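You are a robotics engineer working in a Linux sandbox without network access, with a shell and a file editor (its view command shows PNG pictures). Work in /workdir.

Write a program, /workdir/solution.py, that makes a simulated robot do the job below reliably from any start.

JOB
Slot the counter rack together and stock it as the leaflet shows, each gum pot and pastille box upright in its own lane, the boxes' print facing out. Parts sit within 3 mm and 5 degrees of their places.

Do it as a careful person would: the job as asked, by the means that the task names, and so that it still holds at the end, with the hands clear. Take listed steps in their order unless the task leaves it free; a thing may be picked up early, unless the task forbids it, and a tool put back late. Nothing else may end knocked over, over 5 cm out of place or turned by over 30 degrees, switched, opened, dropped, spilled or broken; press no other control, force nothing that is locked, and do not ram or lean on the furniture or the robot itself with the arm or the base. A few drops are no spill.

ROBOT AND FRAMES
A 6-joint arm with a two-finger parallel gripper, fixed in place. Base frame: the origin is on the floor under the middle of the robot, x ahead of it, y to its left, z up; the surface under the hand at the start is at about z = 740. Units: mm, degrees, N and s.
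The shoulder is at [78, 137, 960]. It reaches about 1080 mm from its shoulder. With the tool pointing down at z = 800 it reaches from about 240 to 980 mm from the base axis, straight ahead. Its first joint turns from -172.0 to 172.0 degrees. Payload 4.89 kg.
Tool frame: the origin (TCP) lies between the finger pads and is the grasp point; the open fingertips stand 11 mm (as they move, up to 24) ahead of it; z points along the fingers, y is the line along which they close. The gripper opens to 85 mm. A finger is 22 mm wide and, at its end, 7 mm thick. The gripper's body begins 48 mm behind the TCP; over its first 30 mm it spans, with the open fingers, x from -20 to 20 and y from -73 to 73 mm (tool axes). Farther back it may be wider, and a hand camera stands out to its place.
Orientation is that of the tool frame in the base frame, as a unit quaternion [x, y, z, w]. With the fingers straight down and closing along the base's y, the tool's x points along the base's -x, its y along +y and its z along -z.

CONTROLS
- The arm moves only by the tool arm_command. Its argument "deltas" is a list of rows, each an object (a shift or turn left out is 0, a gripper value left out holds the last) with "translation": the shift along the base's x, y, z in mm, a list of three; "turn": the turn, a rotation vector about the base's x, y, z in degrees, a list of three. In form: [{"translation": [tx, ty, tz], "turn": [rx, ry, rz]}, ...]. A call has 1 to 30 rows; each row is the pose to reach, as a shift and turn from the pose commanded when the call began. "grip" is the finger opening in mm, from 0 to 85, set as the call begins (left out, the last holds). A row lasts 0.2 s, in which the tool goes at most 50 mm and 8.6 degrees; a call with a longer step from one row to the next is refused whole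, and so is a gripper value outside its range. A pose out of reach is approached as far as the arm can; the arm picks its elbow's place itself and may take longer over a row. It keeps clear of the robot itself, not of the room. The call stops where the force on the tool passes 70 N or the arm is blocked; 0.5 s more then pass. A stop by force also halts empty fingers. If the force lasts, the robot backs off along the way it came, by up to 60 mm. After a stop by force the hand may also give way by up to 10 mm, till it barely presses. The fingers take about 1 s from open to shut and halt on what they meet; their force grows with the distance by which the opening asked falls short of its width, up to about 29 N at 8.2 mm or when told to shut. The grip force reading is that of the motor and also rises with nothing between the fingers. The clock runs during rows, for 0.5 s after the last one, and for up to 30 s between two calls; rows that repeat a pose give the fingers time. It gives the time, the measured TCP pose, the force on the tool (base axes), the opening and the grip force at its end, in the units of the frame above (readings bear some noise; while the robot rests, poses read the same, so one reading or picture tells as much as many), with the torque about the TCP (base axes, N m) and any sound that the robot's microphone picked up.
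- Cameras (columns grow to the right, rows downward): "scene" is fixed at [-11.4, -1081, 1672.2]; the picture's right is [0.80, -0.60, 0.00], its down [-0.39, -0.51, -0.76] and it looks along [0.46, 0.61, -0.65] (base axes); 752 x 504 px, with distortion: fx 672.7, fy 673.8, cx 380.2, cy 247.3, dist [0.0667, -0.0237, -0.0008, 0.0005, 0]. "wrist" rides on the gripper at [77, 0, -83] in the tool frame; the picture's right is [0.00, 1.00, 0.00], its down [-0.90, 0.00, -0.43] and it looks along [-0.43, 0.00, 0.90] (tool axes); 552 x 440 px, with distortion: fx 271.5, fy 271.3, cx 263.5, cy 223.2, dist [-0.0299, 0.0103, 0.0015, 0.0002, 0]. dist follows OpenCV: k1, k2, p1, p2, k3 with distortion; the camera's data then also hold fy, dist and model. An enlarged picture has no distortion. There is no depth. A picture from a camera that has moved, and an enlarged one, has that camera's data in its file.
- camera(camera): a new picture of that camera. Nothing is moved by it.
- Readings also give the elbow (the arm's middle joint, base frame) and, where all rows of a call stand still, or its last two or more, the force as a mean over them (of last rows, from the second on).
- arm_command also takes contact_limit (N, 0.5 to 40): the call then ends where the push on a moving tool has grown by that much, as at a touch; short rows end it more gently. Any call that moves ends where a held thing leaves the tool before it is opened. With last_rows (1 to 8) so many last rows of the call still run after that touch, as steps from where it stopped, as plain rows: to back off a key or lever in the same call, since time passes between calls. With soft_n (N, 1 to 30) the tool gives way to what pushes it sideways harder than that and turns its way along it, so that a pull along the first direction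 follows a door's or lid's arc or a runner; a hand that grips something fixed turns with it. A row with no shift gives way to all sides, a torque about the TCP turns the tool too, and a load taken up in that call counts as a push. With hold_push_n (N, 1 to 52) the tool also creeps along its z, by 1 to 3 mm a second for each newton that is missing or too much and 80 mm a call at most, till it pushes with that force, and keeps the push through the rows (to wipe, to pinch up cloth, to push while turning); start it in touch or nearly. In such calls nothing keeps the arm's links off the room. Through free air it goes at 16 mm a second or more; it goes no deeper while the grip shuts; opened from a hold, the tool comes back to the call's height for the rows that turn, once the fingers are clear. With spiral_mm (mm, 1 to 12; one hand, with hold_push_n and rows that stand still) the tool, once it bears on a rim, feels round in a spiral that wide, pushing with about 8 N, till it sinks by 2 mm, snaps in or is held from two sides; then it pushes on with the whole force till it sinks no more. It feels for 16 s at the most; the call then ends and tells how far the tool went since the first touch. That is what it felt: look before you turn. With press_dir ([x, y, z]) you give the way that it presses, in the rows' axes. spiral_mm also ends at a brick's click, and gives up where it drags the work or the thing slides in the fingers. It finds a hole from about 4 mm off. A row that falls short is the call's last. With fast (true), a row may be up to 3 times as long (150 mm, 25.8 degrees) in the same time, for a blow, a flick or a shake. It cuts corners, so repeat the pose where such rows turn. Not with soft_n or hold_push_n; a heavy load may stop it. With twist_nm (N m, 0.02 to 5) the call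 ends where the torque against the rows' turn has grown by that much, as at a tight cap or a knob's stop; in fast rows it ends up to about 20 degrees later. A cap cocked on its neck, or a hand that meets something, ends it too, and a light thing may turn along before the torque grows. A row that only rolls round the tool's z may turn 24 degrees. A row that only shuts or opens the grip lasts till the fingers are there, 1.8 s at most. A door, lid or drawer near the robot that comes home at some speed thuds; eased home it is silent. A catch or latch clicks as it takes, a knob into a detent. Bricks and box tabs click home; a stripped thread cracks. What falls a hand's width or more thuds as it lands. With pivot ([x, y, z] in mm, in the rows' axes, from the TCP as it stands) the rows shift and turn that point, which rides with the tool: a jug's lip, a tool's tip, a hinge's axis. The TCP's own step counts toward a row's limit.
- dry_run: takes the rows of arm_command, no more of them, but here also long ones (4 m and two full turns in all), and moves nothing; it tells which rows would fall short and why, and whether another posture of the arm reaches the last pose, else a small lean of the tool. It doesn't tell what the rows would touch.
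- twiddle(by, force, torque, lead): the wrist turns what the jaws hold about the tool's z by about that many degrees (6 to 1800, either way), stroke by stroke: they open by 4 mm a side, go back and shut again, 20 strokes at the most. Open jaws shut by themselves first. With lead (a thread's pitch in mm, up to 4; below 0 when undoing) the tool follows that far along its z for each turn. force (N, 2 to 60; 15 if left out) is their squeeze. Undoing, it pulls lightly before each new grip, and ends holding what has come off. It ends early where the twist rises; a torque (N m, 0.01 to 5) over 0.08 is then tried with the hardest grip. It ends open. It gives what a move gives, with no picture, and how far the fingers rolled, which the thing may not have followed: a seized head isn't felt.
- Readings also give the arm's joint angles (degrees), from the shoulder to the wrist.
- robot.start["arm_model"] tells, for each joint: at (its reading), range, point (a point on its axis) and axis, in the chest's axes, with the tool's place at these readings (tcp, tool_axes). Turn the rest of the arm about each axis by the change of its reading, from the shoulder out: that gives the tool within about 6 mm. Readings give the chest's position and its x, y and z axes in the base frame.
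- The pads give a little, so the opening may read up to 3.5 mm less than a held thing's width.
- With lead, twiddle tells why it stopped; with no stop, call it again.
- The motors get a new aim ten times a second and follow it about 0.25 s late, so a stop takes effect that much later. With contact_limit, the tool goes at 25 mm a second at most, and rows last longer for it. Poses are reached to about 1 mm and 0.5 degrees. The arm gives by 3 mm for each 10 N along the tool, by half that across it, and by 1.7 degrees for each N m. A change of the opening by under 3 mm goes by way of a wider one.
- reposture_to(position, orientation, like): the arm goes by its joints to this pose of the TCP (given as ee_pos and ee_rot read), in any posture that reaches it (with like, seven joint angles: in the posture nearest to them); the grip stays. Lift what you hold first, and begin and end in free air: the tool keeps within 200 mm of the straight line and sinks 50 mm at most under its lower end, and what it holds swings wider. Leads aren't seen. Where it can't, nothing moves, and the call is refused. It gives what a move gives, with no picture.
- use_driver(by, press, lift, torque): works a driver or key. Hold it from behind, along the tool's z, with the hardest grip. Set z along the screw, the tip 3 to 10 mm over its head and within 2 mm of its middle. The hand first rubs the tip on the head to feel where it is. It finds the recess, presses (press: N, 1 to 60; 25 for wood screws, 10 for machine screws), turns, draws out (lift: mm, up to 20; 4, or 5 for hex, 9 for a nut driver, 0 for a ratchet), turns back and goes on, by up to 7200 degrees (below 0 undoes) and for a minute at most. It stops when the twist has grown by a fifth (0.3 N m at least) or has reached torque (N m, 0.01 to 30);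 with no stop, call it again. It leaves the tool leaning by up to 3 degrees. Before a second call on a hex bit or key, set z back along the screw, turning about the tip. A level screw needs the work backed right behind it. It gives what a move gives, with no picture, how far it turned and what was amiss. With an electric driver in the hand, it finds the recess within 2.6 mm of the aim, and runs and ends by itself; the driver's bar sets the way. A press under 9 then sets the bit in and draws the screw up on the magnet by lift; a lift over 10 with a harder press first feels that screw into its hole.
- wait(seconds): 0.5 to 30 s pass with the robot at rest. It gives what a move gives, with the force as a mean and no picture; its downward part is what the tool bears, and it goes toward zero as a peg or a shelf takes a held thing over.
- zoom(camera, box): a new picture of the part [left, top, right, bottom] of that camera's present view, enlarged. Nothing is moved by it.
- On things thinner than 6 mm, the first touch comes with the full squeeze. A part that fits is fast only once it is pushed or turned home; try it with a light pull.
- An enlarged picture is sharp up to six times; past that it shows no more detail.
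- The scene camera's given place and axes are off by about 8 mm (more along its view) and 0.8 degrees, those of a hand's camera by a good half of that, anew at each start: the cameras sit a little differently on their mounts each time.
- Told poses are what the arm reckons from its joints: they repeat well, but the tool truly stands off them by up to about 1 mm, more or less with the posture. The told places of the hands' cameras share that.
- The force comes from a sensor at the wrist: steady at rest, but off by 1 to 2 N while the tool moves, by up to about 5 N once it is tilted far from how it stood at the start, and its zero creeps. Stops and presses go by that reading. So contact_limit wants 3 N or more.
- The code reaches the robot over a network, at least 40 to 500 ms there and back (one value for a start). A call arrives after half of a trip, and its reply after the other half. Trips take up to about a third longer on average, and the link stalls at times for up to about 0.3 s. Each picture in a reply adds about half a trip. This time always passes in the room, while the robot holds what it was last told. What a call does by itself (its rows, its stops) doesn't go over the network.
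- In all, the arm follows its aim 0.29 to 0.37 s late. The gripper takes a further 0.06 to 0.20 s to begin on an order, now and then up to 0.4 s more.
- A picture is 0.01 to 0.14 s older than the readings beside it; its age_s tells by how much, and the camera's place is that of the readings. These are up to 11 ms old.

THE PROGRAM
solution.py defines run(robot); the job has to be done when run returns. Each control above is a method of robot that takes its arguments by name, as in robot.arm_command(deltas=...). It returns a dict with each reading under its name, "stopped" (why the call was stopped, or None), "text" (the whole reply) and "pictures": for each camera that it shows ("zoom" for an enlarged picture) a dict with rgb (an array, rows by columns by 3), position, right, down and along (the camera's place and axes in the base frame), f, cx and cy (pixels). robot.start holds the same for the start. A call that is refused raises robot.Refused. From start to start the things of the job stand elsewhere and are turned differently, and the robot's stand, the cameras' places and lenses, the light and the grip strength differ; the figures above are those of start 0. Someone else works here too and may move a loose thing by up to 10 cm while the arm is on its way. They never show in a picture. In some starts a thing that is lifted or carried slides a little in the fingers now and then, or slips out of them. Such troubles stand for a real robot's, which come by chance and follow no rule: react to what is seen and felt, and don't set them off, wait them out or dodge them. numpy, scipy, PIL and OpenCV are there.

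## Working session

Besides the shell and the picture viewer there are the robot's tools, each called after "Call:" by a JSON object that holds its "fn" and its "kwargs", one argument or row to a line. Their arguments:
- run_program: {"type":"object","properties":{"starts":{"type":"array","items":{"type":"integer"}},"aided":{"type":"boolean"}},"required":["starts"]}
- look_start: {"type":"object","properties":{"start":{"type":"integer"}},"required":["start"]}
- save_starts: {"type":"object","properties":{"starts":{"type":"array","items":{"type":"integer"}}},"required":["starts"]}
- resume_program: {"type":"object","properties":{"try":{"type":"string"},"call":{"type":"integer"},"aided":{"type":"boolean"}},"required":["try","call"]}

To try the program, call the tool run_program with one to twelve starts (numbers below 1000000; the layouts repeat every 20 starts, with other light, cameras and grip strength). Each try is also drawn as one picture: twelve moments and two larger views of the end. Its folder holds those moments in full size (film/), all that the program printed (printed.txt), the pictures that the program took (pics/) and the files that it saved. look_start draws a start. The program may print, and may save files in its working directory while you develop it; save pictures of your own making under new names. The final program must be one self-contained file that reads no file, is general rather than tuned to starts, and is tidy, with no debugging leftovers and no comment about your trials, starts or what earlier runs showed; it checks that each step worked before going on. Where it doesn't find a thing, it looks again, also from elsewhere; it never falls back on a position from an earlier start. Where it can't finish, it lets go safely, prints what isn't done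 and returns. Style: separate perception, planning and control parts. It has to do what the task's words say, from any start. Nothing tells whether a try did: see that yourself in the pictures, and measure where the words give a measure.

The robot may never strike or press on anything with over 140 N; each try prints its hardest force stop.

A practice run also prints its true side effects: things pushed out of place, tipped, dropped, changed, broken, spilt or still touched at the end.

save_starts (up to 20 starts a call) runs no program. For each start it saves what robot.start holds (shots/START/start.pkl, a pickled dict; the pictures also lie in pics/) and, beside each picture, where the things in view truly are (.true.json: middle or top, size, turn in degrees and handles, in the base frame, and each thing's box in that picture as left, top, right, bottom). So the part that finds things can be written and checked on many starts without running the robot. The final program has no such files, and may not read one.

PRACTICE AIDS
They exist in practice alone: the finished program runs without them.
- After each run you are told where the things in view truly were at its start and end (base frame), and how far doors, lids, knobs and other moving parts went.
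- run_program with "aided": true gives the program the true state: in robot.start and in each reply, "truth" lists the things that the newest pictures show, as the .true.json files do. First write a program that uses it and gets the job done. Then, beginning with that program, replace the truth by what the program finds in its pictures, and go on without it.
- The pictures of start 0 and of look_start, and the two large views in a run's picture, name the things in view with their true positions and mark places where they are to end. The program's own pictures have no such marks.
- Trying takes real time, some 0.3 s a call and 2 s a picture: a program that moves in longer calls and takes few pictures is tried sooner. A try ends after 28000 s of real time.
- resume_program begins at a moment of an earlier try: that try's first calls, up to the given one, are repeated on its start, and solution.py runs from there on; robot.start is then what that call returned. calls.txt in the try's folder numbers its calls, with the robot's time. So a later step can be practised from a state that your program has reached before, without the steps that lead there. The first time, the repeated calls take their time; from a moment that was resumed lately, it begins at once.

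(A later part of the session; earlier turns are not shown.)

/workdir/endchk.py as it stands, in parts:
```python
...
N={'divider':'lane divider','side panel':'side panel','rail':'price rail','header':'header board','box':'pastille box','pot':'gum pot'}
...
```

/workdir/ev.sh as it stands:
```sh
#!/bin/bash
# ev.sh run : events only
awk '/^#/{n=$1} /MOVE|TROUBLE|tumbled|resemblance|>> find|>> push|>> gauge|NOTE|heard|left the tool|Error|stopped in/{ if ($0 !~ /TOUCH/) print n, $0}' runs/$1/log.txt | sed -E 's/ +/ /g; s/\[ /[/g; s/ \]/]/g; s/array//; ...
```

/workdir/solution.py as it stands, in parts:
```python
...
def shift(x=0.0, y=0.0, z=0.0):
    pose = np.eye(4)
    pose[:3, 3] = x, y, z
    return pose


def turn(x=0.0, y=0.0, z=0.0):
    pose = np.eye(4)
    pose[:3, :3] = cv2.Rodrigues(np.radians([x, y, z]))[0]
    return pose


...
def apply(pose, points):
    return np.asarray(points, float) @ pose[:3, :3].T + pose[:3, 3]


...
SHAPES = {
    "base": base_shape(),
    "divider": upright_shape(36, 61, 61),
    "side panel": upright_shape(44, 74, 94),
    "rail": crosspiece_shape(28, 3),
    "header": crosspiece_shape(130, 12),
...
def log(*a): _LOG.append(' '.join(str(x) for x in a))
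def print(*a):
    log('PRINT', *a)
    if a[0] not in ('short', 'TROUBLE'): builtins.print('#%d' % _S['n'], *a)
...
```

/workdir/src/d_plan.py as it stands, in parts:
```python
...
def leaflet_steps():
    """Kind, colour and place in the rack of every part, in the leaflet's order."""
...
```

```bash
cd /workdir && wc -l src/*.py && cat build.sh brief.sh endchk.py
```

```text
   167 src/a_head.py
   176 src/b_product.py
   394 src/c_see.py
   167 src/c_tumble.py
    76 src/d_kin.py
   367 src/d_plan.py
   119 src/e_arm.py
   253 src/f_bench.py
   295 src/g_job.py
    80 src/z_dev.py
  2094 total
#!/bin/bash
cd /workdir; if [ "$1" = final ]; then cat src/[a-y]_*.py > solution.py; else cat src/[a-z]_*.py $1 > solution.py; fi; python3 -c "import solution"
#!/bin/bash
for r in $(ls runs | grep "^$1"); do echo -n "$r: "; ./ev.sh $r 110 | grep -v "NOTE slide\|find brown base$" | sed -E 's/= MOVE [a-z]+ //; s/tilt 0>0 base.*//; s/lean.*//; s/>> gauge.*/G/; s/= tumbled_fit \(\(\[.*\]\),//; s/^(#[0-9]+) arm.*/\1 SND/' | tr '\n' '|' | cut -c1-${2:-900}; python3 endchk.py $r; echo; done
# end state against the places, from the last truth of an aided run
import sys,pickle,numpy as np
from solution import *
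N={'divider':'lane divider','side panel':'side panel','rail':'price rail','header':'header board','box':'pastille box','pot':'gum pot'}
def check(tr):
    b=next(t for t in tr if t['name']=='rack base'); B=shift(*b['centre'][:2],740)@turn(z=b['yaw']); out={}
    for k,c,p in leaflet_steps():
        w=apply(B@p,SHAPES[k].middle); ts=[t for t in tr if t['name']==N[k]]
        if not ts: out.setdefault(k,[]).append((99,99)); continue
        t=min(ts,key=lambda t:np.linalg.norm(w-t['centre'])); m=2 if k in SYMMETRIES else 1
        out.setdefault(k,[]).append((np.linalg.norm(w-t['centre']),max(t.get('tilt',0),0 if k=='pot' else abs(wrap(m*(t['yaw']-yaw_of(B@p))))/m)))
    return ' '.join('%s %.1f/%d'%(k[:3],*np.max(v,0)) for k,v in out.items())
if __name__=='__main__':
    P=pickle.load(open('runs/%s/log.pkl'%sys.argv[1],'rb'))['pics']
    if P[-1]['truth']: print('END',check(P[-1]['truth']+P[-2]['truth']))
```

```bash
cd /workdir; cat src/a_head.py src/b_product.py
```

```text
"""Slots the counter rack together and stocks it as its leaflet shows.

Units are mm, degrees and N. Poses are 4 x 4 matrices in the robot's base frame.
The parts of this file: geometry, product, perception, planning, control, job.
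"""
from contextlib import nullcontext, suppress
from dataclasses import dataclass, field
from itertools import chain, islice, product

import cv2
import numpy as np
from scipy.ndimage import gaussian_filter1d
from scipy.optimize import least_squares
from scipy.spatial import ConvexHull, cKDTree
from scipy.spatial.transform import Rotation


# ================================================================ geometry

def shift(x=0.0, y=0.0, z=0.0):
    pose = np.eye(4)
    pose[:3, 3] = x, y, z
    return pose


def turn(x=0.0, y=0.0, z=0.0):
    pose = np.eye(4)
    pose[:3, :3] = cv2.Rodrigues(np.radians([x, y, z]))[0]
    return pose


def nudge(six):
    """The pose made of a shift (first three) and a rotation vector (last three)."""
    pose = turn(*six[3:])
    pose[:3, 3] = six[:3]
    return pose


def as_six(pose):
    return np.r_[pose[:3, 3], Rotation.from_matrix(pose[:3, :3]).as_rotvec(degrees=True)]


def inverse(pose):
    result = np.eye(4)
    result[:3, :3] = pose[:3, :3].T
    result[:3, 3] = -pose[:3, :3].T @ pose[:3, 3]
    return result


def apply(pose, points):
    return np.asarray(points, float) @ pose[:3, :3].T + pose[:3, 3]


def unit(vectors):
    return vectors / (np.linalg.norm(vectors, axis=-1, keepdims=True) + 1e-12)


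def wrap(angle):
    return (angle + 180.0) % 360.0 - 180.0


def yaw_of(pose):
    return np.degrees(np.arctan2(pose[1, 0], pose[0, 0]))


def tilt_of(pose):
    return np.degrees(np.arccos(np.clip(pose[2, 2], -1, 1)))


def levelled(pose):
    """The pose turned so that the axis nearest to the vertical is vertical."""
    steepest = pose[:3, np.abs(pose[2, :3]).argmax()]
    axis = np.cross(steepest * np.sign(steepest[2]), [0, 0, 1])
    result = turn(*unit(axis) * np.degrees(np.arcsin(np.linalg.norm(axis)))) @ pose
    result[:3, 3] = pose[:3, 3]
    return result


def at_level(pose, z):
    return shift(z=z - pose[2, 3]) @ pose


def gap_between(a, b):
    """Distance and angle between two poses."""
    six = as_six(inverse(a) @ b)
    return np.linalg.norm(six[:3]), np.linalg.norm(six[3:])


def triangulate(outline):
    """Index triples that tile a counter-clockwise polygon."""
    def side(a, b, c):
        return (b[0] - a[0]) * (c[1] - a[1]) - (b[1] - a[1]) * (c[0] - a[0])

    left, triangles = list(range(len(outline))), []
    while len(left) > 2:
        for k in range(len(left)):
            ear = left[k - 2], left[k - 1], left[k]
            a, b, c = (outline[i] for i in ear)
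            if side(a, b, c) > -1e-9 and not any(
                    min(side(a, b, outline[i]), side(b, c, outline[i]), side(c, a, outline[i])) > -1e-9
                    for i in left if i not in ear):
                break
        triangles.append(ear)
        left.remove(ear[1])
    return triangles


def scatter(triangles, count):
    """Points spread evenly over triangles, and the normals there."""
    normals = np.cross(triangles[:, 1] - triangles[:, 0], triangles[:, 2] - triangles[:, 0])
    areas = np.linalg.norm(normals, axis=1).cumsum()
    chosen = np.searchsorted(areas, (np.arange(count) + 0.5) / count * areas[-1])
    weights = np.random.default_rng(0).dirichlet([1, 1, 1], count)
    return (triangles[chosen] * weights[:, :, None]).sum(1), unit(normals[chosen])


class Shape:
    """A solid as triangles, and as points along its edges with the two faces that meet there."""

    def __init__(self, triangles, edges, spacing=3.0):
        self.triangles = np.array(triangles, float)
        self.vertices = np.unique(self.triangles.reshape(-1, 3), axis=0)
        self.low, self.high = self.vertices.min(0), self.vertices.max(0)
        self.middle = (self.low + self.high) / 2
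        samples = []
        for a, b, first, second in edges:
            a, b = np.array(a, float), np.array(b, float)
            count = int(np.linalg.norm(b - a) / spacing) + 1
            samples += [(a + (b - a) * (k + 1) / (count + 1), unit(b - a), first, second) for k in range(count)]
        self.points, self.tangents, self.first, self.second = np.array(samples, float).transpose(1, 0, 2)
        self.skin, self.normals = scatter(self.triangles, int(np.ptp(self.vertices, axis=0).sum() ** 2 / 30))


def resting(shape, rotation):
    """The pose of a turned shape that rests on the plane z = 0, centred on the origin."""
    corners = apply(rotation, shape.vertices)
    foot = corners[corners[:, 2] < corners[:, 2].min() + 3]
    return shift(*-(foot.min(0) + foot.max(0))[:2] / 2, -corners[:, 2].min()) @ rotation


def prism(outline, axis, low, high):
    """Triangles and convex edges of a counter-clockwise outline drawn out along one axis."""
    def point(flat, level):
        return np.insert(np.array(flat, float), axis, level)

    outline = np.array(outline, float)
    steps = unit(np.roll(outline, -1, 0) - outline)
    normals = steps[:, ::-1] * [1, -1]
    triangles = [[point(outline[i], level) for i in tile] for tile in triangulate(outline) for level in (low, high)]
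    edges = []
    for k, (a, b) in enumerate(zip(outline, np.roll(outline, -1, 0))):
        triangles += [[point(a, low), point(b, low), point(b, high)], [point(a, low), point(b, high), point(a, high)]]
        for level, sign in ((low, -1), (high, 1)):
            edges.append((point(a, level), point(b, level), point(normals[k], 0), point((0, 0), sign)))
        if normals[k - 1] @ steps[k] < 0:
            edges.append((point(a, low), point(a, high), point(normals[k - 1], 0), point(normals[k], 0)))
    return triangles, edges


def block(xs, ys, zs):
    return prism([(xs[0], ys[0]), (xs[1], ys[0]), (xs[1], ys[1]), (xs[0], ys[1])], 2, *zs)


def joined(*solids):
    return [t for solid in solids for t in solid[0]], [e for solid in solids for e in solid[1]]


# ================================================================ product
# The rack's frame lies under the middle of its base: x to the customer's right, y to the back.
# A plate's frame lies in the middle of its lower edge: x along it, z up.

TABLE_Z = 740.0
SLOT_XS = (-97.5, -32.5, 32.5, 97.5)
SLOT_FLOOR, LOW_TIER, HIGH_TIER, STEP_Y = 8.0, 18.0, 43.0, -5.0
FRONT_NOTCH, MIDDLE_NOTCH, BACK_NOTCH = -53.0, 3.0, 53.0
GROOVE_PITCH, GROOVE_FLOOR, STAND_HEIGHT = 38.0, 8.0, 18.0
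UPRIGHTS, CROSSPIECES, STOCK = ("divider", "side panel"), ("rail", "header"), ("box", "pot")
SYMMETRIES = {"rail": (0, 180), "header": (0, 180), "box": (0, 180), "pot": range(0, 360, 10)}
PRINT_BANDS = {"box": ((10, 16), (24, 49), (59, 67)), "pot": ((8, 30),)}


def notch(x, mouth, end):
    """Outline of a chamfered notch, in counter-clockwise order of the plate's outline."""
    s = np.sign(mouth - end)
    half = [(4.9 * s, mouth), (2.9 * s, mouth - 3 * s), (2.9 * s, end)]
    return [(x + dx, z) for dx, z in half] + [(x - dx, z) for dx, z in reversed(half)]


def upright_shape(front, middle, back):
    rise = [(42.5, back), (12.5, middle)] if back > middle else []
    outline = [(-65, 2), (-63, 0), (63, 0), (65, 2), (65, back), *notch(BACK_NOTCH, back, 48), *rise,
               *notch(MIDDLE_NOTCH, middle, 48), (-11.5, middle), (-39.5, front),
               *notch(FRONT_NOTCH, front, 23), (-65, front)]
    return Shape(*prism(outline, 1, -2.5, 2.5), spacing=2.0)


def crosspiece_shape(height, corner):
    outline = [(-112, 2), (-110, 0), *(p for x in SLOT_XS for p in notch(x, 0, 13.5)), (110, 0), (112, 2),
               (112, height - corner), (112 - corner, height), (corner - 112, height), (-112, height - corner)]
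    return Shape(*prism(outline, 1, -2.5, 2.5), spacing=2.0)


def base_shape():
    up, triangles, edges = (0, 0, 1), [], []
    walls = [-118] + [x + s * 3.9 for x in SLOT_XS for s in (-1, 1)] + [118]
    for side, top in ((-1, LOW_TIER), (1, HIGH_TIER)):
        rim, end = side * 74, side * 65.6
        triangles += block((-118, 118), sorted((end, rim)), (0, top))[0]
        edges.append(((-118, rim, top), (118, rim, top), up, (0, side, 0)))
        for xs in zip(walls[::2], walls[1::2]):
            triangles += block(xs, sorted((STEP_Y, end)), (0, top))[0]
            if side > 0:
                edges.append(((xs[0], STEP_Y, top), (xs[1], STEP_Y, top), up, (0, -1, 0)))
        for s in (-1, 1):
            edges.append(((s * 118, rim, top), (s * 118, STEP_Y, top), up, (s, 0, 0)))
            edges += [((x + s * 2.85, end, top - 1), (x + s * 2.85, STEP_Y, top - 1), up, (-s, 0, 0))
                      for x in SLOT_XS]
        edges += [((x - 2.85, end, top), (x + 2.85, end, top), up, (0, -side, 0)) for x in SLOT_XS]
    return Shape(triangles, edges)


def pot_shape():
    angles = np.radians(np.arange(0, 360, 15))
    circle = np.c_[np.cos(angles), np.sin(angles)]
    return Shape(*joined(prism(20.1 * circle, 2, 1.5, 48), prism(18.5 * circle, 2, 53, 69)))


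def stand_shape(length, width):
    return Shape(*block((-length / 2, length / 2), (-width / 2, width / 2), (0, STAND_HEIGHT)))


SHAPES = {
    "base": base_shape(),
    "divider": upright_shape(36, 61, 61),
    "side panel": upright_shape(44, 74, 94),
    "rail": crosspiece_shape(28, 3),
    "header": crosspiece_shape(130, 12),
    "box": Shape(*block((-22.8, 22.8), (-15.8, 15.8), (0.2, 79.8))),
    "pot": pot_shape(),
    "panel stand": stand_shape(100, 158),
    "rail stand": stand_shape(150, 120),
}


@dataclass(eq=False)
class Thing:
    """A thing on the table, in a holder (a stand, the rack) or in the hand. If lost, it may be at a likely pose."""
    kind: str
    colour: str
    local: np.ndarray = field(default_factory=shift)
    holder: object = None
    load: list = field(default_factory=list)
    likely: list = field(default_factory=list)

    @property
    def name(self):
        return f"{self.colour} {self.kind}"

    @property
    def shape(self):
        return SHAPES[self.kind]

    @property
    def pose(self):
        return self.holder.pose @ self.local if self.holder else self.local

    @pose.setter
    def pose(self, pose):
        self.local = inverse(self.holder.pose) @ pose if self.holder else pose

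    @property
    def centre(self):
        return apply(self.pose, self.shape.middle)

    @property
    def corners(self):
        return np.concatenate([apply(t.pose, t.shape.vertices) for t in [self, *self.load]])

    @property
    def surface(self):
        """Points on the edges, and on the faces that are about level."""
        pose, shape = self.pose, self.shape
        points = apply(pose, np.r_[shape.points, shape.skin[np.abs(shape.normals @ pose[2, :3]) > 0.5]])
        return points[points[:, 2] > TABLE_Z + 2]

    def matches(self, pose):
        """Whether the thing lies at a pose, within what the job allows."""
        error, middle = inverse(pose) @ self.pose, self.shape.middle
        yaw = 0 if self.kind == "pot" else min(abs(wrap(yaw_of(error) - a)) for a in SYMMETRIES.get(self.kind, (0,)))
        distance = np.linalg.norm(apply(error, middle) - middle)
        return distance < (3.0 if self.kind in STOCK else 2.2) and max(yaw, tilt_of(error)) < 4

    def hand_to(self, holder, local=None):
        pose = self.pose if local is None else holder.pose @ local
        if self.holder:
            self.holder.load.remove(self)
        if holder:
            holder.load.append(self)
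        self.holder = holder
        self.pose = pose

    def members(self):
        """The thing and what it holds, each with its pose in the thing's frame."""
        return [(self, np.eye(4))] + [(part, part.local) for part in self.load]


def height_of(shape, pose):
    """How far a shape is above the table."""
    return apply(pose, shape.vertices)[:, 2].min() - TABLE_Z - shape.low[2] * abs(pose[2, 2])


def settled(shape, pose):
    """A seen pose, made level where it nearly is, and then set on the table where it nearly is."""
    level = levelled(pose @ shift(*shape.middle)) @ shift(*-shape.middle)
    pose = level if np.linalg.norm(apply(level, shape.vertices) - apply(pose, shape.vertices), axis=1).max() < 2.2 else pose
    gap = height_of(shape, pose)
    return shift(z=-gap) @ pose if gap < 2.5 else pose


def groove_offsets(stand):
    count = round(2 * stand.shape.high[1] / GROOVE_PITCH)
    return (np.arange(count) - (count - 1) / 2) * GROOVE_PITCH


def fingertip(opening):
    """How far the fingertips stand ahead of the TCP."""
    return np.sqrt(57.15 ** 2 - (opening / 2 - 5.3) ** 2) - 32.7


def finger_blocks(opening):
    """The fingers and their links as (xs, ys, zs) blocks in the tool frame."""
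    tip, inner = fingertip(opening), opening / 2
    outer = 62 + inner / 4
    one_side = [(11, inner, inner + 7, tip - 38, tip), (7.5, inner, inner + 13.5, tip - 38, tip - 6),
                (14, inner, inner + 30, tip - 48, tip - 37), (14, inner, (inner + 32 + outer) / 2, -43, tip - 48),
                (20, inner / 2, inner + 16, -60, tip - 58), (14, 0, outer, -85, -43), (20, 0, 42, -95, -48)]
    return [((-x, x), sorted((s * y0, s * y1)), (z0, z1)) for x, y0, y1, z0, z1 in one_side for s in (-1, 1)]


HOUSING_BLOCKS = [((-38, 38), (-40, 40), (-190, -92)), ((38, 100), (-14, 14), (-125, -78)),
                  ((-55, -30), (-14, 14), (-120, -80)), ((-45, 45), (-45, 45), (-300, -190))]
```

```bash
cd /workdir && cat src/g_job.py src/e_arm.py
```

```text
BEFORE_HAND = [(110, -70, 70), (110, 70, 70), (-30, 0, 0)]
SLOT_LEAD = 6.0


class Handler:
    """Takes things up and sets them down."""

    def __init__(self, bench):
        self.bench, self.arm, self.eyes = bench, bench.arm, bench.eyes
        self.way_back = None

    def carry_out(self, move):
        """Does a move. If that fails, the thing is put back, so the hand always ends empty."""
        thing = move.thing
        thing.likely = [move.source, move.target]
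        try:
            try:
                self.take(move)
                self.put(move)
            except Trouble as trouble:
                if self.arm.load and not isinstance(trouble, Dropped):
                    self.put_back()
                raise
        except Dropped:
            self.bench.lose(thing)
            raise

    def push(self, push):
        """Slides a fallen thing along the table; it has to be found again afterward."""
        arm, bench, thing = self.arm, self.bench, push.thing
        self.approach(push.tool, 1.0)
        if arm.feel(push.tool, 4):
            arm.press(shift(z=1.5) @ arm.aim)
        arm.feel(shift(*push.way) @ arm.aim, 4)
        thing.pose = shift(*(arm.pose - push.tool)[:2, 3]) @ thing.pose
        thing.likely = [thing.pose]
        bench.lose(thing)
        arm.move(shift(*-3 * unit(push.way)[:2], 60) @ arm.aim, step=20)

    def approach(self, tool, opening):
        self.bench.hover(tool, grip=opening)
        if self.bench.refresh():
            raise Trouble("things were moved")

    def take(self, move):
        """Looks at the thing, grips it and lifts it free."""
        arm, bench, thing, grasp = self.arm, self.bench, move.thing, move.grasp
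        thing.pose = move.source
        obstacles = bench.planner(thing).obstacles
        opening = next((w for w in (grasp.opening + 8, grasp.opening + 4)
                        if w < 85 and obstacles.clearance(thing.pose @ grasp.tool, w) > 3), grasp.opening)
        self.approach(thing.pose @ grasp.tool, opening)
        if thing.kind in STOCK:
            arm.move(raised(thing.pose @ grasp.tool, 45))
            bench.refine(self.eyes.look(points=thing.corners), thing)
        elif thing.holder:
            view = self.eyes.look(points=thing.holder.corners)
            bench.refine(view, thing.holder)
            bench.refine(view, thing)
        self.way_back, tool = Move(thing, grasp, thing.pose, thing.holder, thing.local), thing.pose @ grasp.tool
        arm.move(raised(tool, 35))
        hindered = arm.feel(tool, 5) and gap_between(arm.pose, tool)[0] > 2
        empty = arm.weigh()
        if not hindered and grasp.least < arm.grip(grasp.closing) < grasp.width + 3:
            thing.hand_to(arm, nudge(as_six(inverse(arm.pose) @ tool) * (1, 0, 1, 0, 1, 0)) @ inverse(grasp.tool))
            arm.grasp = grasp
            if self.lift(thing, empty):
                return
        bench.misses.append(tool)
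        bench.lose(thing)
        self.release(thing, opening)
        raise Trouble(f"the {thing.name} could not be taken up")

    def lift(self, thing, empty):
        """Lifts the load a little; where more comes up with it, lowers it again. Tells whether it came free."""
        arm = self.arm
        lean = as_six(levelled(thing.pose) @ inverse(thing.pose))[3:]
        if thing.kind not in STOCK and abs(thing.pose[2, 1]) < 0.5 and 2 < np.linalg.norm(lean) < 10:
            # A plate that leans in its groove jams there.
            foot = shift(*thing.corners[thing.corners[:, 2].argmin()])
            arm.feel(foot @ turn(*lean) @ inverse(foot) @ arm.aim, 8)
        down = arm.aim
        if arm.feel(raised(down, 14), 12) or arm.weigh() - empty > (4.1 if thing.kind == "header" else 2.9):
            arm.feel(down, 8)
            return False
        return True

    def release(self, thing, opening):
        """Lets go, and rises till the fingers are above the thing."""
        arm = self.arm
        arm.grip(opening)
        rise = max(45, thing.corners[:, 2].max() + 35 - arm.aim[2, 3])
        arm.move(arm.kinematics.leaned(raised(arm.aim, rise)), step=20)

    def look_close(self, thing, holder):
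        """Sees where the holder stands, and how a plate sits between the fingers."""
        arm, bench = self.arm, self.bench
        if arm.grasp.edgewise:
            views = bench.both_views(holder, np.r_[thing.corners, holder.corners])
            spread = looseness(thing.shape) * (1.5, 1.5, 1.5, 1, 4, 4)
            found = fit(views, thing, thing.pose, spread, bench.things(thing), thing.pose @ shift(*thing.shape.middle))
        else:
            view = bench.holder_view(holder, apply(arm.pose, BEFORE_HAND))
            frame = shift(*apply(arm.pose, (0, 0, fingertip(arm.opening) - 9))) @ turn(z=yaw_of(arm.pose @ turn(z=90)) + 90)
            found = fit([view], thing, thing.pose, (1, 0.4, 0.02, 0.05, 0.02, 0.2), (), frame)
        if found.good and thing.kind not in STOCK:
            thing.pose = found.pose

    def tool_for(self, pose):
        """The tool's pose that puts the load at a pose."""
        return pose @ inverse(self.arm.load[0].local)

    def put(self, move):
        arm, bench, thing = self.arm, self.bench, move.thing
        if move.grasp.at_end:
            self.lay_in(move)
        else:
            for attempt in range(3):
                bench.hover(self.tool_for(move.target))
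                if not bench.refresh():
                    break
                if attempt == 2 or {move.holder, bench.base} & {*bench.unseen} or np.isinf(
                        bench.planner(thing).obstacles.cost(self.tool_for(move.target), move.grasp.opening)):
                    raise Trouble("things were moved")
            self.insert(move)
        thing.hand_to(move.holder)
        thing.local = move.place
        self.release(thing, move.grasp.opening)
        if thing.kind not in STOCK and tilt_of(thing.pose) > 15:
            bench.lose(thing)

    def insert(self, move):
        """Lowers the load into its place by feel, since it may have slid or tipped in the fingers."""
        arm, thing = self.arm, move.thing
        slotted = move.in_rack and thing.kind in UPRIGHTS
        lead = shift(-SLOT_LEAD * slotted)
        for patience in (3, 10, 10, 3) if move.slots_in else (10,):
            if arm.feel(self.tool_for(shift(z=move.rise + 8) @ move.target @ lead), 6):
                raise Trouble(f"the {thing.name} met something on its way")
            if move.holder:
                self.look_close(thing, move.holder)
            free = arm.press(self.tool_for(shift(z=move.rise) @ move.target @ lead))
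            if self.slot_in(move, free) if slotted else self.sink(move, move.target, free, patience) is not None:
                if move.slots_in and move.in_rack:
                    self.press_home()
                return
            if move.slots_in:
                self.gauge(move)
        raise Trouble(f"the {thing.name} did not go in")

    def slot_in(self, move, free):
        """Enters an upright ahead of its place and slides it to the slot's back end, where all the notches line up."""
        entered = self.sink(move, shift(z=24) @ move.target @ shift(-SLOT_LEAD), free, 8, beyond=0)
        if entered is None:
            return False
        back = entered @ shift(SLOT_LEAD + 2)
        push = (self.arm.press(self.tool_for(back)) - free) @ back[:3, :3]
        held_back = (inverse(back) @ move.thing.pose)[0, 3]
        return self.sink(move, shift(z=-24) @ back @ shift(held_back + 1, push[1] / 4), free, 2) is not None

    def sink(self, move, target, free, patience, beyond=9):
        """Lowers the load to a pose; gives the pose as shifted, or None if the load sticks too often on the way.

        It gives way to the chamfers that it meets, and feels about for the opening where it meets a rim.
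        Free is the force on the tool with nothing touched.
        """
        arm, thing = self.arm, move.thing
        sidesteps, stride = iter([0, 1, -2, 0, 3, -4, 5, -6]), 1.8 if move.slots_in else 3.6
        for attempt in range(11):
            touched = arm.feel(self.tool_for(shift(z=-beyond) @ target), 4, step=1.8)
            touch = arm.aim
            height = (touch - self.tool_for(target))[2, 3]
            if not touched or height < (4 if move.slots_in else 18):
                return target
            depth = min(3 + 2 * attempt, 7) if move.slots_in else 3
            sideways = (arm.press(shift(z=-depth) @ touch) - free) * (1, 1, 0)
            sunk, push = (touch - arm.pose)[2, 3], np.linalg.norm(sideways)
            patience -= height < 22 and sunk < 2
            if not patience:
                break
            if push > 1.3 or sunk > 2:
                give = unit(sideways) * np.clip(push / 4.5, 0.7, 1.1) * stride * (push > 1.3)
                lift = -sunk if move.slots_in else 2
            else:
                axes = move.holder.pose if move.in_rack and not move.slots_in else target
                interlocking = move.in_rack and thing.kind in CROSSPIECES and height < 19
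                give, lift = next(sidesteps, 0) * stride * axes[:3, 0 if interlocking else 1], 3
            target = shift(*give) @ target
            arm.press(shift(*give) @ shift(z=lift) @ touch)
            if lift > 2 and not give.any() and move.holder:
                self.look_close(thing, move.holder)
        return None

    def gauge(self, move):
        """Presses a plate onto the ledge beside its place: that squares it, and tells how far it has slid down."""
        arm, thing = self.arm, move.thing
        ledge = move.ledge @ shift(0, (inverse(move.target) @ thing.pose)[1, 3])
        level = self.tool_for(move.target)[2, 3] + move.rise
        arm.move(at_level(arm.aim, level), at_level(self.tool_for(ledge), level), step=8)
        if arm.feel(self.tool_for(shift(z=-5) @ ledge), 4, step=1.8):
            self.press_home(13 if thing.kind in UPRIGHTS else 7)
            slide = (thing.pose - ledge)[2, 3]
            thing.pose = shift(z=-slide * (-8 < slide < 19)) @ thing.pose
        arm.move(shift(z=15) @ arm.aim, step=8)

    def press_home(self, depth=7):
        """Presses the load down till it sinks no more, and eases off."""
        arm = self.arm
        for _ in range(3):
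            level = arm.pose[2, 3]
            arm.press(at_level(arm.aim, level - depth))
            if level - arm.pose[2, 3] < 2:
                break
        arm.press(at_level(arm.aim, arm.pose[2, 3]))

    def lay_in(self, move):
        """Lays a rail held by its end into a groove close by: the near end first, which then guides the rest."""
        half = move.holder.shape.high[0]
        level, raised = (self.tool_for(move.target @ shift(-half) @ turn(y=-slope) @ shift(half)) for slope in (0, 3))
        self.arm.move(shift(z=15) @ raised, step=15)
        self.arm.feel(shift(z=4) @ raised, 4)
        self.arm.feel(shift(z=0.5) @ level, 4)

    def put_back(self):
        """Returns the load to where it was taken or, failing that, sets it down."""
        try:
            self.put(self.way_back)
        except Dropped:
            raise
        except Trouble:
            if self.arm.load:
                self.set_down(self.way_back.thing)

    def set_down(self, thing):
        """Lowers the load till it rests, on an empty part of the table if the arm gets there, and lets go."""
        arm, bench = self.arm, self.bench
        with suppress(Trouble):
            for _, spot in islice(bench.planner(thing).table_places([turn()]), 1):
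                bench.hover(shift(*(spot[:3, 3] - thing.centre)) @ arm.aim)
        arm.feel(shift(z=TABLE_Z - 3 - thing.corners[:, 2].min()) @ arm.aim, 4)
        thing.likely = [thing.pose]
        bench.lose(thing)
        self.release(thing, arm.grasp.opening)


# ================================================================ job

def install(bench, handler, part, place):
    """Brings one part to its place in the rack and sees that it sits there."""
    problem, insertions = f"the {part.name} does not sit in its place", 0
    for _ in range(16):
        try:
            bench.find_lost()
            missing = [t for t in (bench.base, part.holder or part) if t in bench.unseen and not bench.find(t)]
            if missing:
                problem = f"the {missing[0].name} was not found"
                break
            if bench.seated(part, place):
                part.hand_to(bench.base)
                return
            move = next(bench.planner(part).moves(place), None) if insertions < 4 else None
            if not move:
                problem = f"there is no way to bring the {part.name} to its place"
                break
            if isinstance(move, Push):
                handler.push(move)
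                continue
            handler.carry_out(move)
            if move.in_rack:
                insertions += 1
                bench.inspect([part])
        except Trouble as trouble:
            problem = str(trouble)
    raise Trouble(problem)


def run(robot):
    arm = Arm(robot)
    bench = Bench(arm, Eyes(robot, arm))
    handler = Handler(bench)
    places = {part: place for part, (_, _, place) in zip(bench.parts, leaflet_steps())}
    try:
        bench.survey()
        for part in bench.parts:
            with suppress(Trouble) if part.kind in STOCK else nullcontext():
                install(bench, handler, part, places[part])
        bench.inspect([part for part in bench.parts if bench.seated(part, places[part])])
        for part in bench.stock:
            install(bench, handler, part, places[part])
    except Trouble as trouble:
        print(f"Stopped: {trouble}.")
        with suppress(Trouble):
            bench.hover(arm.aim)
    left = [part.name for part in bench.parts if not bench.seated(part, places[part])]
    print("Not done: " + ", ".join(left) if left else "The rack is built and stocked.")
# ================================================================ control

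class Trouble(Exception):
    """A step did not work out as planned."""


class Dropped(Trouble):
    """The load has left the fingers."""


class Arm:
    """Moves the tool to absolute poses. Its pose is the measured one, its aim the one last commanded."""

    def __init__(self, robot):
        self.robot = robot
        self.kinematics = Kinematics(robot.start)
        self.load, self.grasp = [], None
        self.read(robot.start)
        self.aim = self.pose

    def read(self, reading):
        self.reading = reading
        self.opening = reading["grip_width"]
        self.pose = shift(*reading["ee_pos"])
        self.pose[:3, :3] = Rotation.from_quat(reading["ee_rot"]).as_matrix()

    def follow(self, poses, **options):
        """Goes through the poses; tells whether the last one was reached with no stop."""
        for first in range(0, len(poses), 30):
            part = poses[first:first + 30]
            rows = [{"translation": (p[:3, 3] - self.aim[:3, 3]).tolist(),
                     "turn": as_six(p @ inverse(self.aim))[3:].tolist()} for p in part]
            try:
                self.read(self.robot.arm_command(deltas=rows, **options))
            except self.robot.Refused as refusal:
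                raise Trouble(f"the arm refused a move ({refusal})") from refusal
            distance, angle = gap_between(part[-1], self.pose)
            stop = self.reading["stopped"] or ""
            reached = not stop and distance < 9 and angle < 4
            if "row's line" in stop and angle < 2:
                way = unit(part[-1][:3, 3] - self.aim[:3, 3])
                self.aim = shift(*way * (way @ (self.pose - self.aim)[:3, 3])) @ self.aim
            else:
                pressing = not stop and np.linalg.norm(self.reading["ft_force"]) > 10
                self.aim = part[-1] if reached or pressing else self.pose
            if self.load and ("left the tool" in stop or self.opening < self.grasp.least):
                raise Dropped(f"the {self.load[0].name} slipped out of the fingers")
            if not reached:
                return False
        return True

    def path(self, goals, step, angle):
        poses = [self.aim]
        for goal in goals:
            poses += self.kinematics.line(poses[-1], goal, step, angle)
        return poses[1:]

    def move(self, *goals, step=45.0, **options):
        """Goes through free air."""
        if not self.follow(self.path(goals, step, 8.0), **options):
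            raise Trouble("the arm was stopped on its way")
        error = as_six(inverse(self.aim) @ self.pose)
        self.aim = self.aim @ nudge(error * (0.3 if np.linalg.norm(error) < 1.2 else 0.8))

    def feel(self, goal, force, step=5.0):
        """Goes slowly toward a pose; tells whether it met that much force before it got there."""
        return not self.follow(self.path([goal], step, 2.0), contact_limit=force)

    def press(self, goal):
        """Aims at a pose close by, whatever is in the way, and gives the force on the tool there."""
        self.follow(self.path([goal], 4.0, 2.0) + [goal] * 4)
        return np.array(self.reading.get("mean force", self.reading["ft_force"]))

    def weigh(self):
        """The downward force on the tool at rest."""
        return -self.press(self.aim)[2]

    def grip(self, opening):
        self.follow([self.aim], grip=float(np.clip(opening, 0, 85)))
        return self.opening


class Eyes:
    """Takes views with the two cameras."""

    def __init__(self, robot, arm):
        self.robot, self.arm = robot, arm
        self.first = robot.start["pictures"]
        self.white = {name: table_colour(self.first[name]) for name in ("scene", "wrist")}
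        self.correction = {"scene": np.eye(4), "wrist": np.eye(4)}
        self.mounts = [inverse(arm.pose) @ camera_pose(self.first["wrist"])]
        self.mount = self.mounts[0]

    def average_mount(self):
        self.mount = self.mount @ nudge(np.mean([as_six(inverse(self.mount) @ m) for m in self.mounts], axis=0))

    def look(self, camera="wrist", points=None, margin=15):
        """A view enlarged to the points, or else a whole one."""
        lens = self.first[camera]
        size = np.array(lens["rgb"].shape[1::-1])
        box = np.r_[0, 0, size]
        if points is not None:
            pose = self.arm.pose @ self.mount if camera == "wrist" else camera_pose(lens)
            local = apply(inverse(pose @ self.correction[camera]), points)
            pixels = local[:, :2] / np.maximum(local[:, 2:], 1) * lens["f"] + (lens["cx"], lens["cy"])
            margin = np.maximum(margin, (130 - np.ptp(pixels, axis=0)) / 2)
            low = np.clip(pixels.min(0) - margin, 0, size - 130)
            box = np.r_[low, np.clip(pixels.max(0) + margin, low + 130, size)]
        picture = self.robot.zoom(camera=camera, box=[int(v) for v in box])["pictures"]["zoom"]
        blocks = finger_blocks(self.arm.opening)
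        if camera == "wrist":
            self.mounts.append(inverse(self.arm.pose) @ camera_pose(picture))
            self.arm.pose = camera_pose(picture) @ inverse(self.mount)
        else:
            blocks += HOUSING_BLOCKS
        hand = apply(self.arm.pose, joined(*[block(*b) for b in blocks])[0])
        return View(picture, self.white[camera], self.correction[camera], hand)
```

```bash
cd /workdir && cat src/f_bench.py
```

```text
class Bench:
    """Keeps track of where everything is, and goes to look."""

    def __init__(self, arm, eyes):
        self.arm, self.eyes, self.kinematics = arm, eyes, arm.kinematics
        self.base = Thing("base", "brown")
        self.stands = [Thing("panel stand", "wood"), Thing("rail stand", "wood")]
        grooves = ([("divider", "white", -0.5), ("divider", "white", 0.5),
                    ("side panel", "teal", -1.5), ("side panel", "teal", 1.5)],
                   [("rail", "yellow", 1), ("rail", "yellow", 0), ("header", "teal", -1)])
        for stand, plates in zip(self.stands, grooves):
            for kind, colour, groove in plates:
                Thing(kind, colour).hand_to(stand, shift(0, groove * GROOVE_PITCH, GROOVE_FLOOR))
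        self.stock = [Thing(kind, colour) for kind, colour, _ in leaflet_steps() if kind in STOCK]
        self.parts = [plate for stand in self.stands for plate in stand.load] + self.stock
        self.unseen = [self.base, *self.stands, *self.stock]
        self.zone, self.misses, self.lost = None, [], []

    def things(self, without=None):
        """All that has been seen, but for one thing and its load."""
        return [t for t in [self.base, *self.stands, *self.parts]
                if not {t, t.holder or t} & {without, *self.unseen}]

    def planner(self, part):
        return Planner(part, self.things(part), self.kinematics, self.zone, self.misses)

    def lose(self, thing):
        thing.hand_to(None)
        if thing not in self.unseen:
            self.unseen.append(thing)
            self.lost.append(thing)

    def find_lost(self):
        """Looks once for each thing that has been lost since the last time."""
        for thing in [t for t in self.lost if t in self.unseen]:
            self.find(thing)
        self.lost = []

    def safe_height(self, *goals):
        """The height of the TCP at which the hand and its load pass over everything, turned as now or as in a goal."""
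        tops = [t.corners[:, 2].max() for t in self.things() if t not in self.arm.load]
        hanging = [tool[2, 3] - apply(tool @ t.local, t.shape.vertices)[:, 2].min()
                   for t in self.arm.load for tool in (self.arm.pose, *goals)]
        return max(tops + [TABLE_Z + (180 if self.unseen else 100)]) + max(hanging + [30]) + 25

    def travel(self, goal, **options):
        """Up, across and down to a pose in free air."""
        height = self.safe_height(goal)
        if np.hypot(*(goal - self.arm.aim)[:2, 3]) < 15 and gap_between(goal, self.arm.aim)[1] < 10:
            height = 0
        vias = [self.kinematics.leaned(raised(pose, height - pose[2, 3]))
                for pose in (self.arm.aim, goal) if pose[2, 3] < height - 3]
        self.arm.move(*vias, goal, **options)

    def hover(self, pose, **options):
        """Goes to the safe height above a pose."""
        self.travel(self.kinematics.leaned(raised(pose, max(self.safe_height(pose) - pose[2, 3], 100))), **options)

    def go_look(self, *where):
        """Goes to a viewpoint, with empty fingers opened out of the camera's way."""
        self.travel(self.viewpoint(*where), **{} if self.arm.load else {"grip": 85.0})

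    def viewpoint(self, point, height=1030.0, yaw=0.0, aside=-20.0):
        """A pose from which the hand camera looks down on a point, with the hand that far to the camera's side."""
        ahead = shift(*point[:2], max(height, self.safe_height())) @ turn(z=self.kinematics.bearing(point) - 12)
        for back in sorted(range(-200, 500, 20), key=abs):
            pose = ahead @ shift(-back) @ turn(y=-back / 10) @ turn(z=yaw) @ shift(-aside) @ DOWN
            if self.zone:
                pose = self.zone.confined(pose, 30)
            if self.kinematics.solve(pose)[2] > 25:
                break
        return pose

    def note(self, view, things, doubt=1.0):
        """Searches a view for things standing on the table; gives those that it shows."""
        shown = []
        for thing in things:
            found = search(view, thing, standing_poses(thing.kind), self.things(thing) if doubt == 1 else (), doubt)
            if found.good and view.shows(apply(found.pose, thing.shape.vertices)).mean() > 0.7:
                middle = thing.shape.middle
                centre = view.on_level(view.project(apply(found.pose, middle)), TABLE_Z + middle[2])
                thing.pose = shift(*centre) @ turn(z=yaw_of(found.pose)) @ shift(*-middle)
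                shown.append(thing)
        self.unseen = [t for t in self.unseen if t not in shown]
        return shown

    def find(self, thing):
        """Looks where a thing was, through the scene camera, and all round; tells whether it was found."""
        def from_above(yaw):
            self.go_look(thing.centre, 1030, yaw)
            return self.note(self.eyes.look(), [thing])

        self.lose(thing)
        if self.zone and thing in self.parts:
            return self.trace(thing)
        if thing.pose[2, 3] and from_above(0):
            return True
        middle = self.arm.pose[:3, 3] if self.base in self.unseen else self.base.centre
        for yaw in (0, -70, 70, -140, 140):
            if self.note(self.eyes.look("scene"), [thing], doubt=8) and from_above(yaw):
                return True
            self.travel(self.kinematics.leaned(self.viewpoint(middle, 1120, yaw) @ turn(y=-15)))
            if self.note(self.eyes.look(), [thing]) and from_above(yaw):
                return True
        self.lose(thing)
        return False

    def calibrate(self):
        """Finds how the hand camera sits on its mount, by seeing the base from four sides."""
        base, sightings = self.base, []
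        above = shift(*base.centre[:2], 1000) @ turn(z=self.kinematics.bearing(base.centre) - 14)
        for side in (shift(-170, 0, -20) @ turn(y=-20), turn(z=120), turn(), turn(z=-120)):
            self.travel(self.kinematics.leaned(above @ side @ DOWN))
            view = self.eyes.look(points=apply(base.pose, base.shape.vertices), margin=20)
            rough = search(view, base, standing_poses("base"), self.things(base), doubt=8).pose
            sight = unit(rough[:3, 3] - view.eye)
            found = max((fit([view], base, shift(*sight * far) @ rough, (1.5, 1.5, 2, 0.5, 0.5, 1), self.things(base))
                         for far in (-12, -8, -4, 0, 4, 8, 12)), key=lambda f: f.edges)
            found = fit([view], base, found.pose, (1, 1, 2, 0.5, 0.5, 0.5), self.things(base))
            if found.edges < 0.6:
                return False
            sightings.append((view, found.pose))
        correction, pose, disagreement = mount_correction(sightings)
        if disagreement > 3.5:
            return False
        self.eyes.correction["wrist"], base.pose = correction, pose
        self.eyes.average_mount()
        return True

    def survey(self):
        """Finds everything, first roughly through the scene camera and then with the calibrated hand camera."""
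        scene = View(self.eyes.first["scene"], self.eyes.white["scene"], np.eye(4))
        rough = {thing: thing.centre for thing in self.note(scene, self.unseen, doubt=8)}
        if not any(self.find(self.base) and self.calibrate() for _ in range(4)):
            raise Trouble("the rack's base was not found")
        waiting = [*self.stands, *self.stock]
        while waiting:
            thing = min(waiting, key=lambda t: (t in self.unseen, np.linalg.norm(t.centre - self.arm.pose[:3, 3])))
            shown = []
            if thing not in self.unseen:
                self.go_look(thing.centre, 1080)
                shown = self.note(self.eyes.look(), waiting)
            if thing not in shown:
                self.find(thing)
            waiting = [t for t in waiting if t is not thing and t not in shown]
        self.zone = Zone(np.concatenate([t.corners for t in self.things()]), self.kinematics.shoulder)
        if rough:
            self.eyes.correction["scene"] = scene_correction(scene, [(seen, t.centre) for t, seen in rough.items()])

    def trace(self, part):
        """Finds a part that was moved or has fallen, however it lies; tells whether it was found."""
        was, tried = part.pose, []
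        origin = part.centre
        for point, yaw in ((origin, 0), (self.base.centre, 120), (self.stands[0].centre, -60), (self.stands[1].centre, 60)):
            self.go_look(point, 1080, yaw)
            clues = [(0.15, apply(pose, part.shape.middle)) for pose in part.likely]
            clues += [clue for camera in ("wrist", "scene") for clue in glimpses(self.eyes.look(camera), part, self.things())
                      if self.zone.excess(clue[1], self.zone.table) < 300]
            for _, place in sorted(clues, key=lambda clue: np.hypot(*(clue[1] - origin)[:2]) - 300 * clue[0])[:3 + len(tried) // 2]:
                if all(np.hypot(*(place - other)[:2]) > 30 for other in tried):
                    tried.append(place)
                    if self.study(part, place):
                        return True
        part.pose = was
        return False

    def study(self, part, place):
        """Looks at a place from three sides; tells whether the part lies there."""
        radius = np.linalg.norm(part.shape.high - part.shape.middle)
        around = place + (radius + 20) * np.r_[np.eye(3), -np.eye(3)[:2]]
        part.pose, views = shift(*(place - part.shape.middle)), []
        for yaw in (-80, 0, 80):
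            self.go_look(place, 900 + radius, yaw, 45)
            views.append(self.eyes.look(points=around))
        found = tumbled_fit(views, self.eyes.look("scene", around), part, self.things())
        if not plausible(found, part, self.things()):
            return False
        part.pose = settled(part.shape, found.pose)
        self.unseen.remove(part)
        return True

    def follow(self, view, thing):
        """The best fit of a thing near where it was."""
        others, frame = self.things(thing), shift(*thing.centre)
        if thing.holder and thing.kind not in STOCK:
            foot = shift(*thing.centre[:2], thing.corners[:, 2].min()) @ turn(z=yaw_of(thing.pose @ turn(z=90)) + 90)
            found = refit([view], thing, (1.5, 0.3, 0.1, 0.7, 0.05, 0.15), (10, 0.3, 0.1, 3.5, 0.05, 0.15), others, foot, 0.04)
            slide = as_six(inverse(foot) @ found.pose @ inverse(thing.pose) @ foot)
            slide *= 1, 1, 0, abs(slide[3]) > 2.5, 0, 1
            return Fit(foot @ nudge(slide) @ inverse(foot) @ thing.pose, found.edges, max(found.cover, 0.5))
        if thing in self.parts:
            return fit([view], thing, thing.pose, (2.5, 2.5, 0.01, 0.01, 0.01, 4), others, frame)
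        thing.pose = levelled(thing.pose)
        return refit([view], thing, (0.6, 0.6, 0.1, 0.05, 0.05, 0.2), (2.5, 2.5, 0.1, 0.05, 0.05, 1), others, frame)

    def refine(self, view, thing):
        found = self.follow(view, thing)
        if not found.good:
            self.lose(thing)
            raise Trouble(f"the {thing.name} is not where it was")
        thing.pose = found.pose if thing in self.parts else levelled(found.pose)

    def refresh(self):
        """Checks the things below the hand, and finds those that were moved; tells whether there were any."""
        view, moved = self.eyes.look(), []
        for thing in [t for t in self.things() if not t.holder]:
            if view.shows(apply(thing.pose, thing.shape.points[::5]), triangles_of(self.things(thing))).mean() < 0.7:
                continue
            here = self.follow(view, thing)
            gone = here.cover < (0.1 if thing.kind == "header" else 0.3) or gap_between(here.pose, thing.pose)[0] > 5
            if not gone and here.edges < 0.6 and tilt_of(thing.pose) < 1:
                there = search(view, thing, standing_poses(thing.kind), self.things(thing))
                gone = there.good and there.score > here.score and gap_between(there.pose, here.pose)[0] > 4
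            if gone:
                moved.append(thing)
        for thing in moved:
            self.lose(thing)
        self.find_lost()
        return bool(moved)

    def holder_view(self, holder, points):
        """A hand camera view of some points, which updates the pose of the holder that it shows."""
        view = self.eyes.look(points=points)
        found = self.follow(view, holder)
        if found.good:
            holder.pose = levelled(found.pose)
        return view

    def both_views(self, holder, points):
        """Views of some points by the hand camera, and by the scene camera lined up on the holder that both show."""
        wrist, scene = self.holder_view(holder, points), self.eyes.look("scene", points, 5)
        found = fit([scene], holder, holder.pose, (1.2, 1.2, 0.05, 0.02, 0.02, 0.02), self.things(holder))
        scene.pose = holder.pose @ inverse(found.pose) @ scene.pose
        return [wrist, scene] if found.good else [wrist]

    def inspect(self, parts):
        """Sees how parts sit in the rack, from a second side where one seems out of place."""
        for x in (-60, 60):
            if parts:
                self.go_look(apply(self.base.pose, (x, -70, 0)), 1010)
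                views = self.both_views(self.base, self.base.corners)
                poses = {part: seat_of(views, part, self.things(part)) for part in parts}
                parts = [part for part in parts if poses[part] is None or not part.matches(poses[part])]
        for part in parts:
            if poses[part] is None:
                self.lose(part)
            else:
                part.pose = poses[part]

    def seated(self, part, place):
        return part not in self.unseen and part.matches(self.base.pose @ place)
```

```bash
cd /workdir && cat > enddet.py <<'E'
import sys,pickle,numpy as np,os
from solution import *
from endchk import N
for r in sorted(os.listdir('runs')):
    if not r.startswith(tuple(sys.argv[1:])): continue
    try: P=pickle.load(open('runs/%s/log.pkl'%r,'rb'))['pics']
    except Exception as e: continue
    if not P[-1]['truth']: continue
    tr=P[-1]['truth']+P[-2]['truth']
    b=next((t for t in tr if t['name']=='rack base'),None)
    if not b: continue
    B=shift(*b['centre'][:2],740)@turn(z=b['yaw']); print(r,b['centre'],b['yaw'])
    s=''
    for k,c,p in leaflet_steps():
        if k not in('rail','box','pot'): continue
        w=apply(B@p,SHAPES[k].middle); ts=[t for t in tr if t['name']==N[k]]
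        if not ts: continue
        t=min(ts,key=lambda t:np.linalg.norm(w-t['centre']))
        s+=' %s(%s)'%(k[0],','.join('%.1f'%v for v in (np.array(t['centre'])-w)@B[:3,:3]))
    print('  ',s)
E
python3 enddet.py 030 033 034; ls runs/034_start132; cat runs/034_start132/printed.txt | tail -3; sed -n 1,60p src/d_plan.py
```

```text
#0 030_start101 [599.0, 236.0, 761.0] 31.0
#0     r(-6.5,-231.3,-35.0) r(-6.5,-175.3,-10.0) b(164.6,144.9,-43.0) b(229.6,144.9,-43.0) b(294.6,144.9,-43.0) p(-274.4,-301.3,-18.2) p(-209.4,-301.3,-18.2) p(-144.4,-301.3,-18.2)
#0 030_start102 [637.0, -205.0, 761.0] 20.0
#0     r(-0.6,-1.7,0.0) r(-0.6,54.3,25.0) b(127.1,-104.9,-43.0) b(192.1,-104.9,-43.0) b(257.1,-104.9,-43.0) p(-77.1,-277.5,-18.2) p(-12.1,-277.5,-18.2) p(52.9,-277.5,-18.2)
#0 030_start104 [550.0, -236.0, 761.0] -11.0
#0     r(1.0,-2.8,0.0) r(0.3,-0.9,0.0) b(1.2,-1.4,0.0) b(1.9,-0.6,0.0) b(1.6,-0.1,0.0) p(0.7,-1.2,-0.2) p(1.6,-1.4,-0.2) p(1.3,-0.9,-0.2)
#0 030_start107 [506.0, -235.0, 761.0] -100.0
#0     r(-0.2,-2.0,0.0) r(0.3,-0.8,0.0) b(0.3,-0.7,0.0) b(-0.7,-0.2,0.0) b(0.1,0.7,0.0) p(0.0,-1.3,-0.2) p(-0.9,-1.8,-0.2) p(0.0,-0.9,-0.2)
#0 033_start125 [606.0, -169.0, 761.0] 156.0
#0     r(0.5,-1.7,0.0) r(-0.6,0.2,0.0) b(-0.1,1.4,0.0) b(-0.5,0.7,0.0) b(0.4,-0.4,0.0) p(0.0,-0.2,-0.2) p(0.5,-0.4,-0.2) p(0.1,-1.1,-0.2)
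#0 033_start126 [689.0, -331.0, 761.0] 81.0
#0     r(-0.2,-2.0,0.0) r(0.5,-1.6,0.0) b(0.6,-0.9,0.0) b(0.9,-1.0,0.0) b(-0.2,0.6,0.0) p(0.5,-2.3,-0.2) p(-0.4,-1.6,-0.2) p(-0.2,-1.8,-0.2)
#0 034_start121 [598.0, 239.0, 761.0] 31.0
#0     r(0.5,-2.1,0.0) r(0.3,-0.9,0.0) b(1.2,-0.8,0.0) b(1.2,-0.2,0.0) b(0.7,-0.5,0.0) p(0.5,-1.1,-0.2) p(-0.0,-1.4,-0.2) p(-0.0,-0.8,-0.2)
#0 034_start122 [637.0, -205.0, 761.0] 20.0
#0     r(-0.6,-1.7,0.0) r(-0.2,-0.1,0.0) b(-0.7,0.2,0.0) b(-0.5,0.4,0.0) b(-0.4,0.5,0.0) p(-0.9,-0.8,-0.2) p(-0.8,-0.6,-0.2) p(0.3,-0.8,-0.2)
#0 034_start129 [622.0, -328.0, 761.0] -168.0
#0     r(0.2,-2.0,0.0) r(-0.1,-0.2,0.0) b(0.0,-0.4,0.0) b(-1.2,0.4,0.0) b(-1.0,-1.2,0.0) p(-2.2,1.2,-0.2) p(1.4,0.9,-0.2) p(-0.3,-0.2,-0.2)
#0 034_start131 [688.0, -218.0, 761.0] -177.0
#0     r(0.1,-2.0,0.0) r(-0.8,-0.0,0.0) b(-0.6,-1.8,0.0) b(-0.6,-0.4,0.0) b(-0.7,-1.0,0.0) p(-1.4,-1.6,-0.2) p(-0.5,-1.2,-0.2) p(0.4,-1.9,-0.2)
#0 034_start132 [550.0, -241.0, 761.0] -95.0
#0     r(-0.1,-2.0,0.0) r(0.6,-0.1,0.0) b(0.9,-0.7,0.0) b(0.6,-0.3,0.0) b(0.5,-2.0,0.0) p(-0.2,-1.7,-0.2) p(1.5,-1.2,-0.2) p(1.4,-2.9,-0.2)
#0 034_start133 [597.0, -281.0, 761.0] -1.0
#0     r(-0.0,-2.0,0.0) r(0.9,0.0,0.0) b(0.5,-0.4,0.0) b(0.5,0.5,0.0) b(0.5,-0.6,0.0) p(0.5,-1.1,-0.2) p(0.5,-1.2,-0.2) p(0.5,-1.3,-0.2)
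calls.txt
film
film.png
log.pkl
log.txt
pics
printed.txt
solution.py
#339 The rack is built and stocked.
GRIP_WIDTHS = {"box": 46.0, "pot": 37.6}
# Where a part can be pinched: x and z in its frame, the axis along which the fingers close, and its width there.
HOLDS = {
    "box": [(0, z, axis, width) for z in (40, 60, 20) for axis, width in ((0, 46), (1, 32))] + [(0, 40, 2, 80)],
    "pot": [(0, z, 1, 40.2) for z in (32, 16, 42)] + [(0, 35, 2, 70)],
    "divider": [(1, 48, 1, 5), (-30, 28, 1, 5), (40, 55, 1, 5), (0, 10, 1, 5), (-62, 20, 1, 5), (63, 40, 1, 5),
                (15, 30.5, 2, 61), (38, 30.5, 2, 61), (-44, 18, 2, 36), (-61, 18, 2, 36)],
    "side panel": [(10, 55, 1, 5), (-35, 30, 1, 5), (45, 85, 1, 5), (0, 10, 1, 5), (-62, 20, 1, 5), (63, 40, 1, 5),
                   (-7, 37, 2, 74), (-44, 22, 2, 44), (-61, 22, 2, 44)],
    "rail": [(0, 25.5, 1, 5), (0, 14, 1, 5), (-70, 20, 1, 5), (70, 20, 1, 5),
             (0, 14, 2, 28), (-60, 14, 2, 28), (60, 14, 2, 28)],
    "header": [(0, 115, 1, 5), (0, 30, 1, 5), (-80, 100, 1, 5), (80, 100, 1, 5)],
}


def leaflet_steps():
    """Kind, colour and place in the rack of every part, in the leaflet's order."""
    across = turn(z=90)
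    return ([("divider", "white", shift(x, 0, SLOT_FLOOR) @ across) for x in SLOT_XS[1:3]]
            + [("side panel", "teal", shift(x, 0, SLOT_FLOOR) @ across) for x in SLOT_XS[::3]]
            + [("rail", "yellow", shift(0, MIDDLE_NOTCH, HIGH_TIER)), ("rail", "yellow", shift(0, FRONT_NOTCH, LOW_TIER)),
               ("header", "teal", shift(0, BACK_NOTCH, HIGH_TIER))]
            + [("box", c, shift(x, 27.5, HIGH_TIER)) for c, x in (("purple", 65), ("red", 0), ("orange", -65))]
            + [("pot", c, shift(x, -27.8, LOW_TIER)) for c, x in (("blue", 65), ("green", 0), ("pink", -65))])


@dataclass
class Grasp:
    """The tool's pose in a thing's frame, the thing's width there, and how much the grasp is disliked."""
    tool: np.ndarray
    width: float
    cost: float = 0.0
    at_end: bool = False
    edgewise: bool = False

    @property
    def opening(self):
        return self.width + 4.5

    @property
    def least(self):
        """The opening below which nothing is between the fingers."""
        return max(self.width - 4.0, 2.5)

    @property
    def closing(self):
        """The opening to ask for: a gentle squeeze, except on a plate."""
        return self.width - (8.0 if self.edgewise else 5.0)


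def pinch(point, yaw, pitch, width, at_end=False):
    """The grasp that has a point of the thing between the pads, 9 mm from their ends."""
    tool = shift(*point) @ turn(z=yaw) @ turn(y=-pitch) @ DOWN @ shift(z=9 - fingertip(width))
    return Grasp(tool, width, abs(pitch) / 5, at_end)


def top_grasps(kind):
    width = GRIP_WIDTHS.get(kind, 5.0)
    if kind == "pot":
        return [pinch((0, 0, 61), 0, pitch, width) for pitch in (0, 10, 20, 25, 30, 35, 40, 50)]
```

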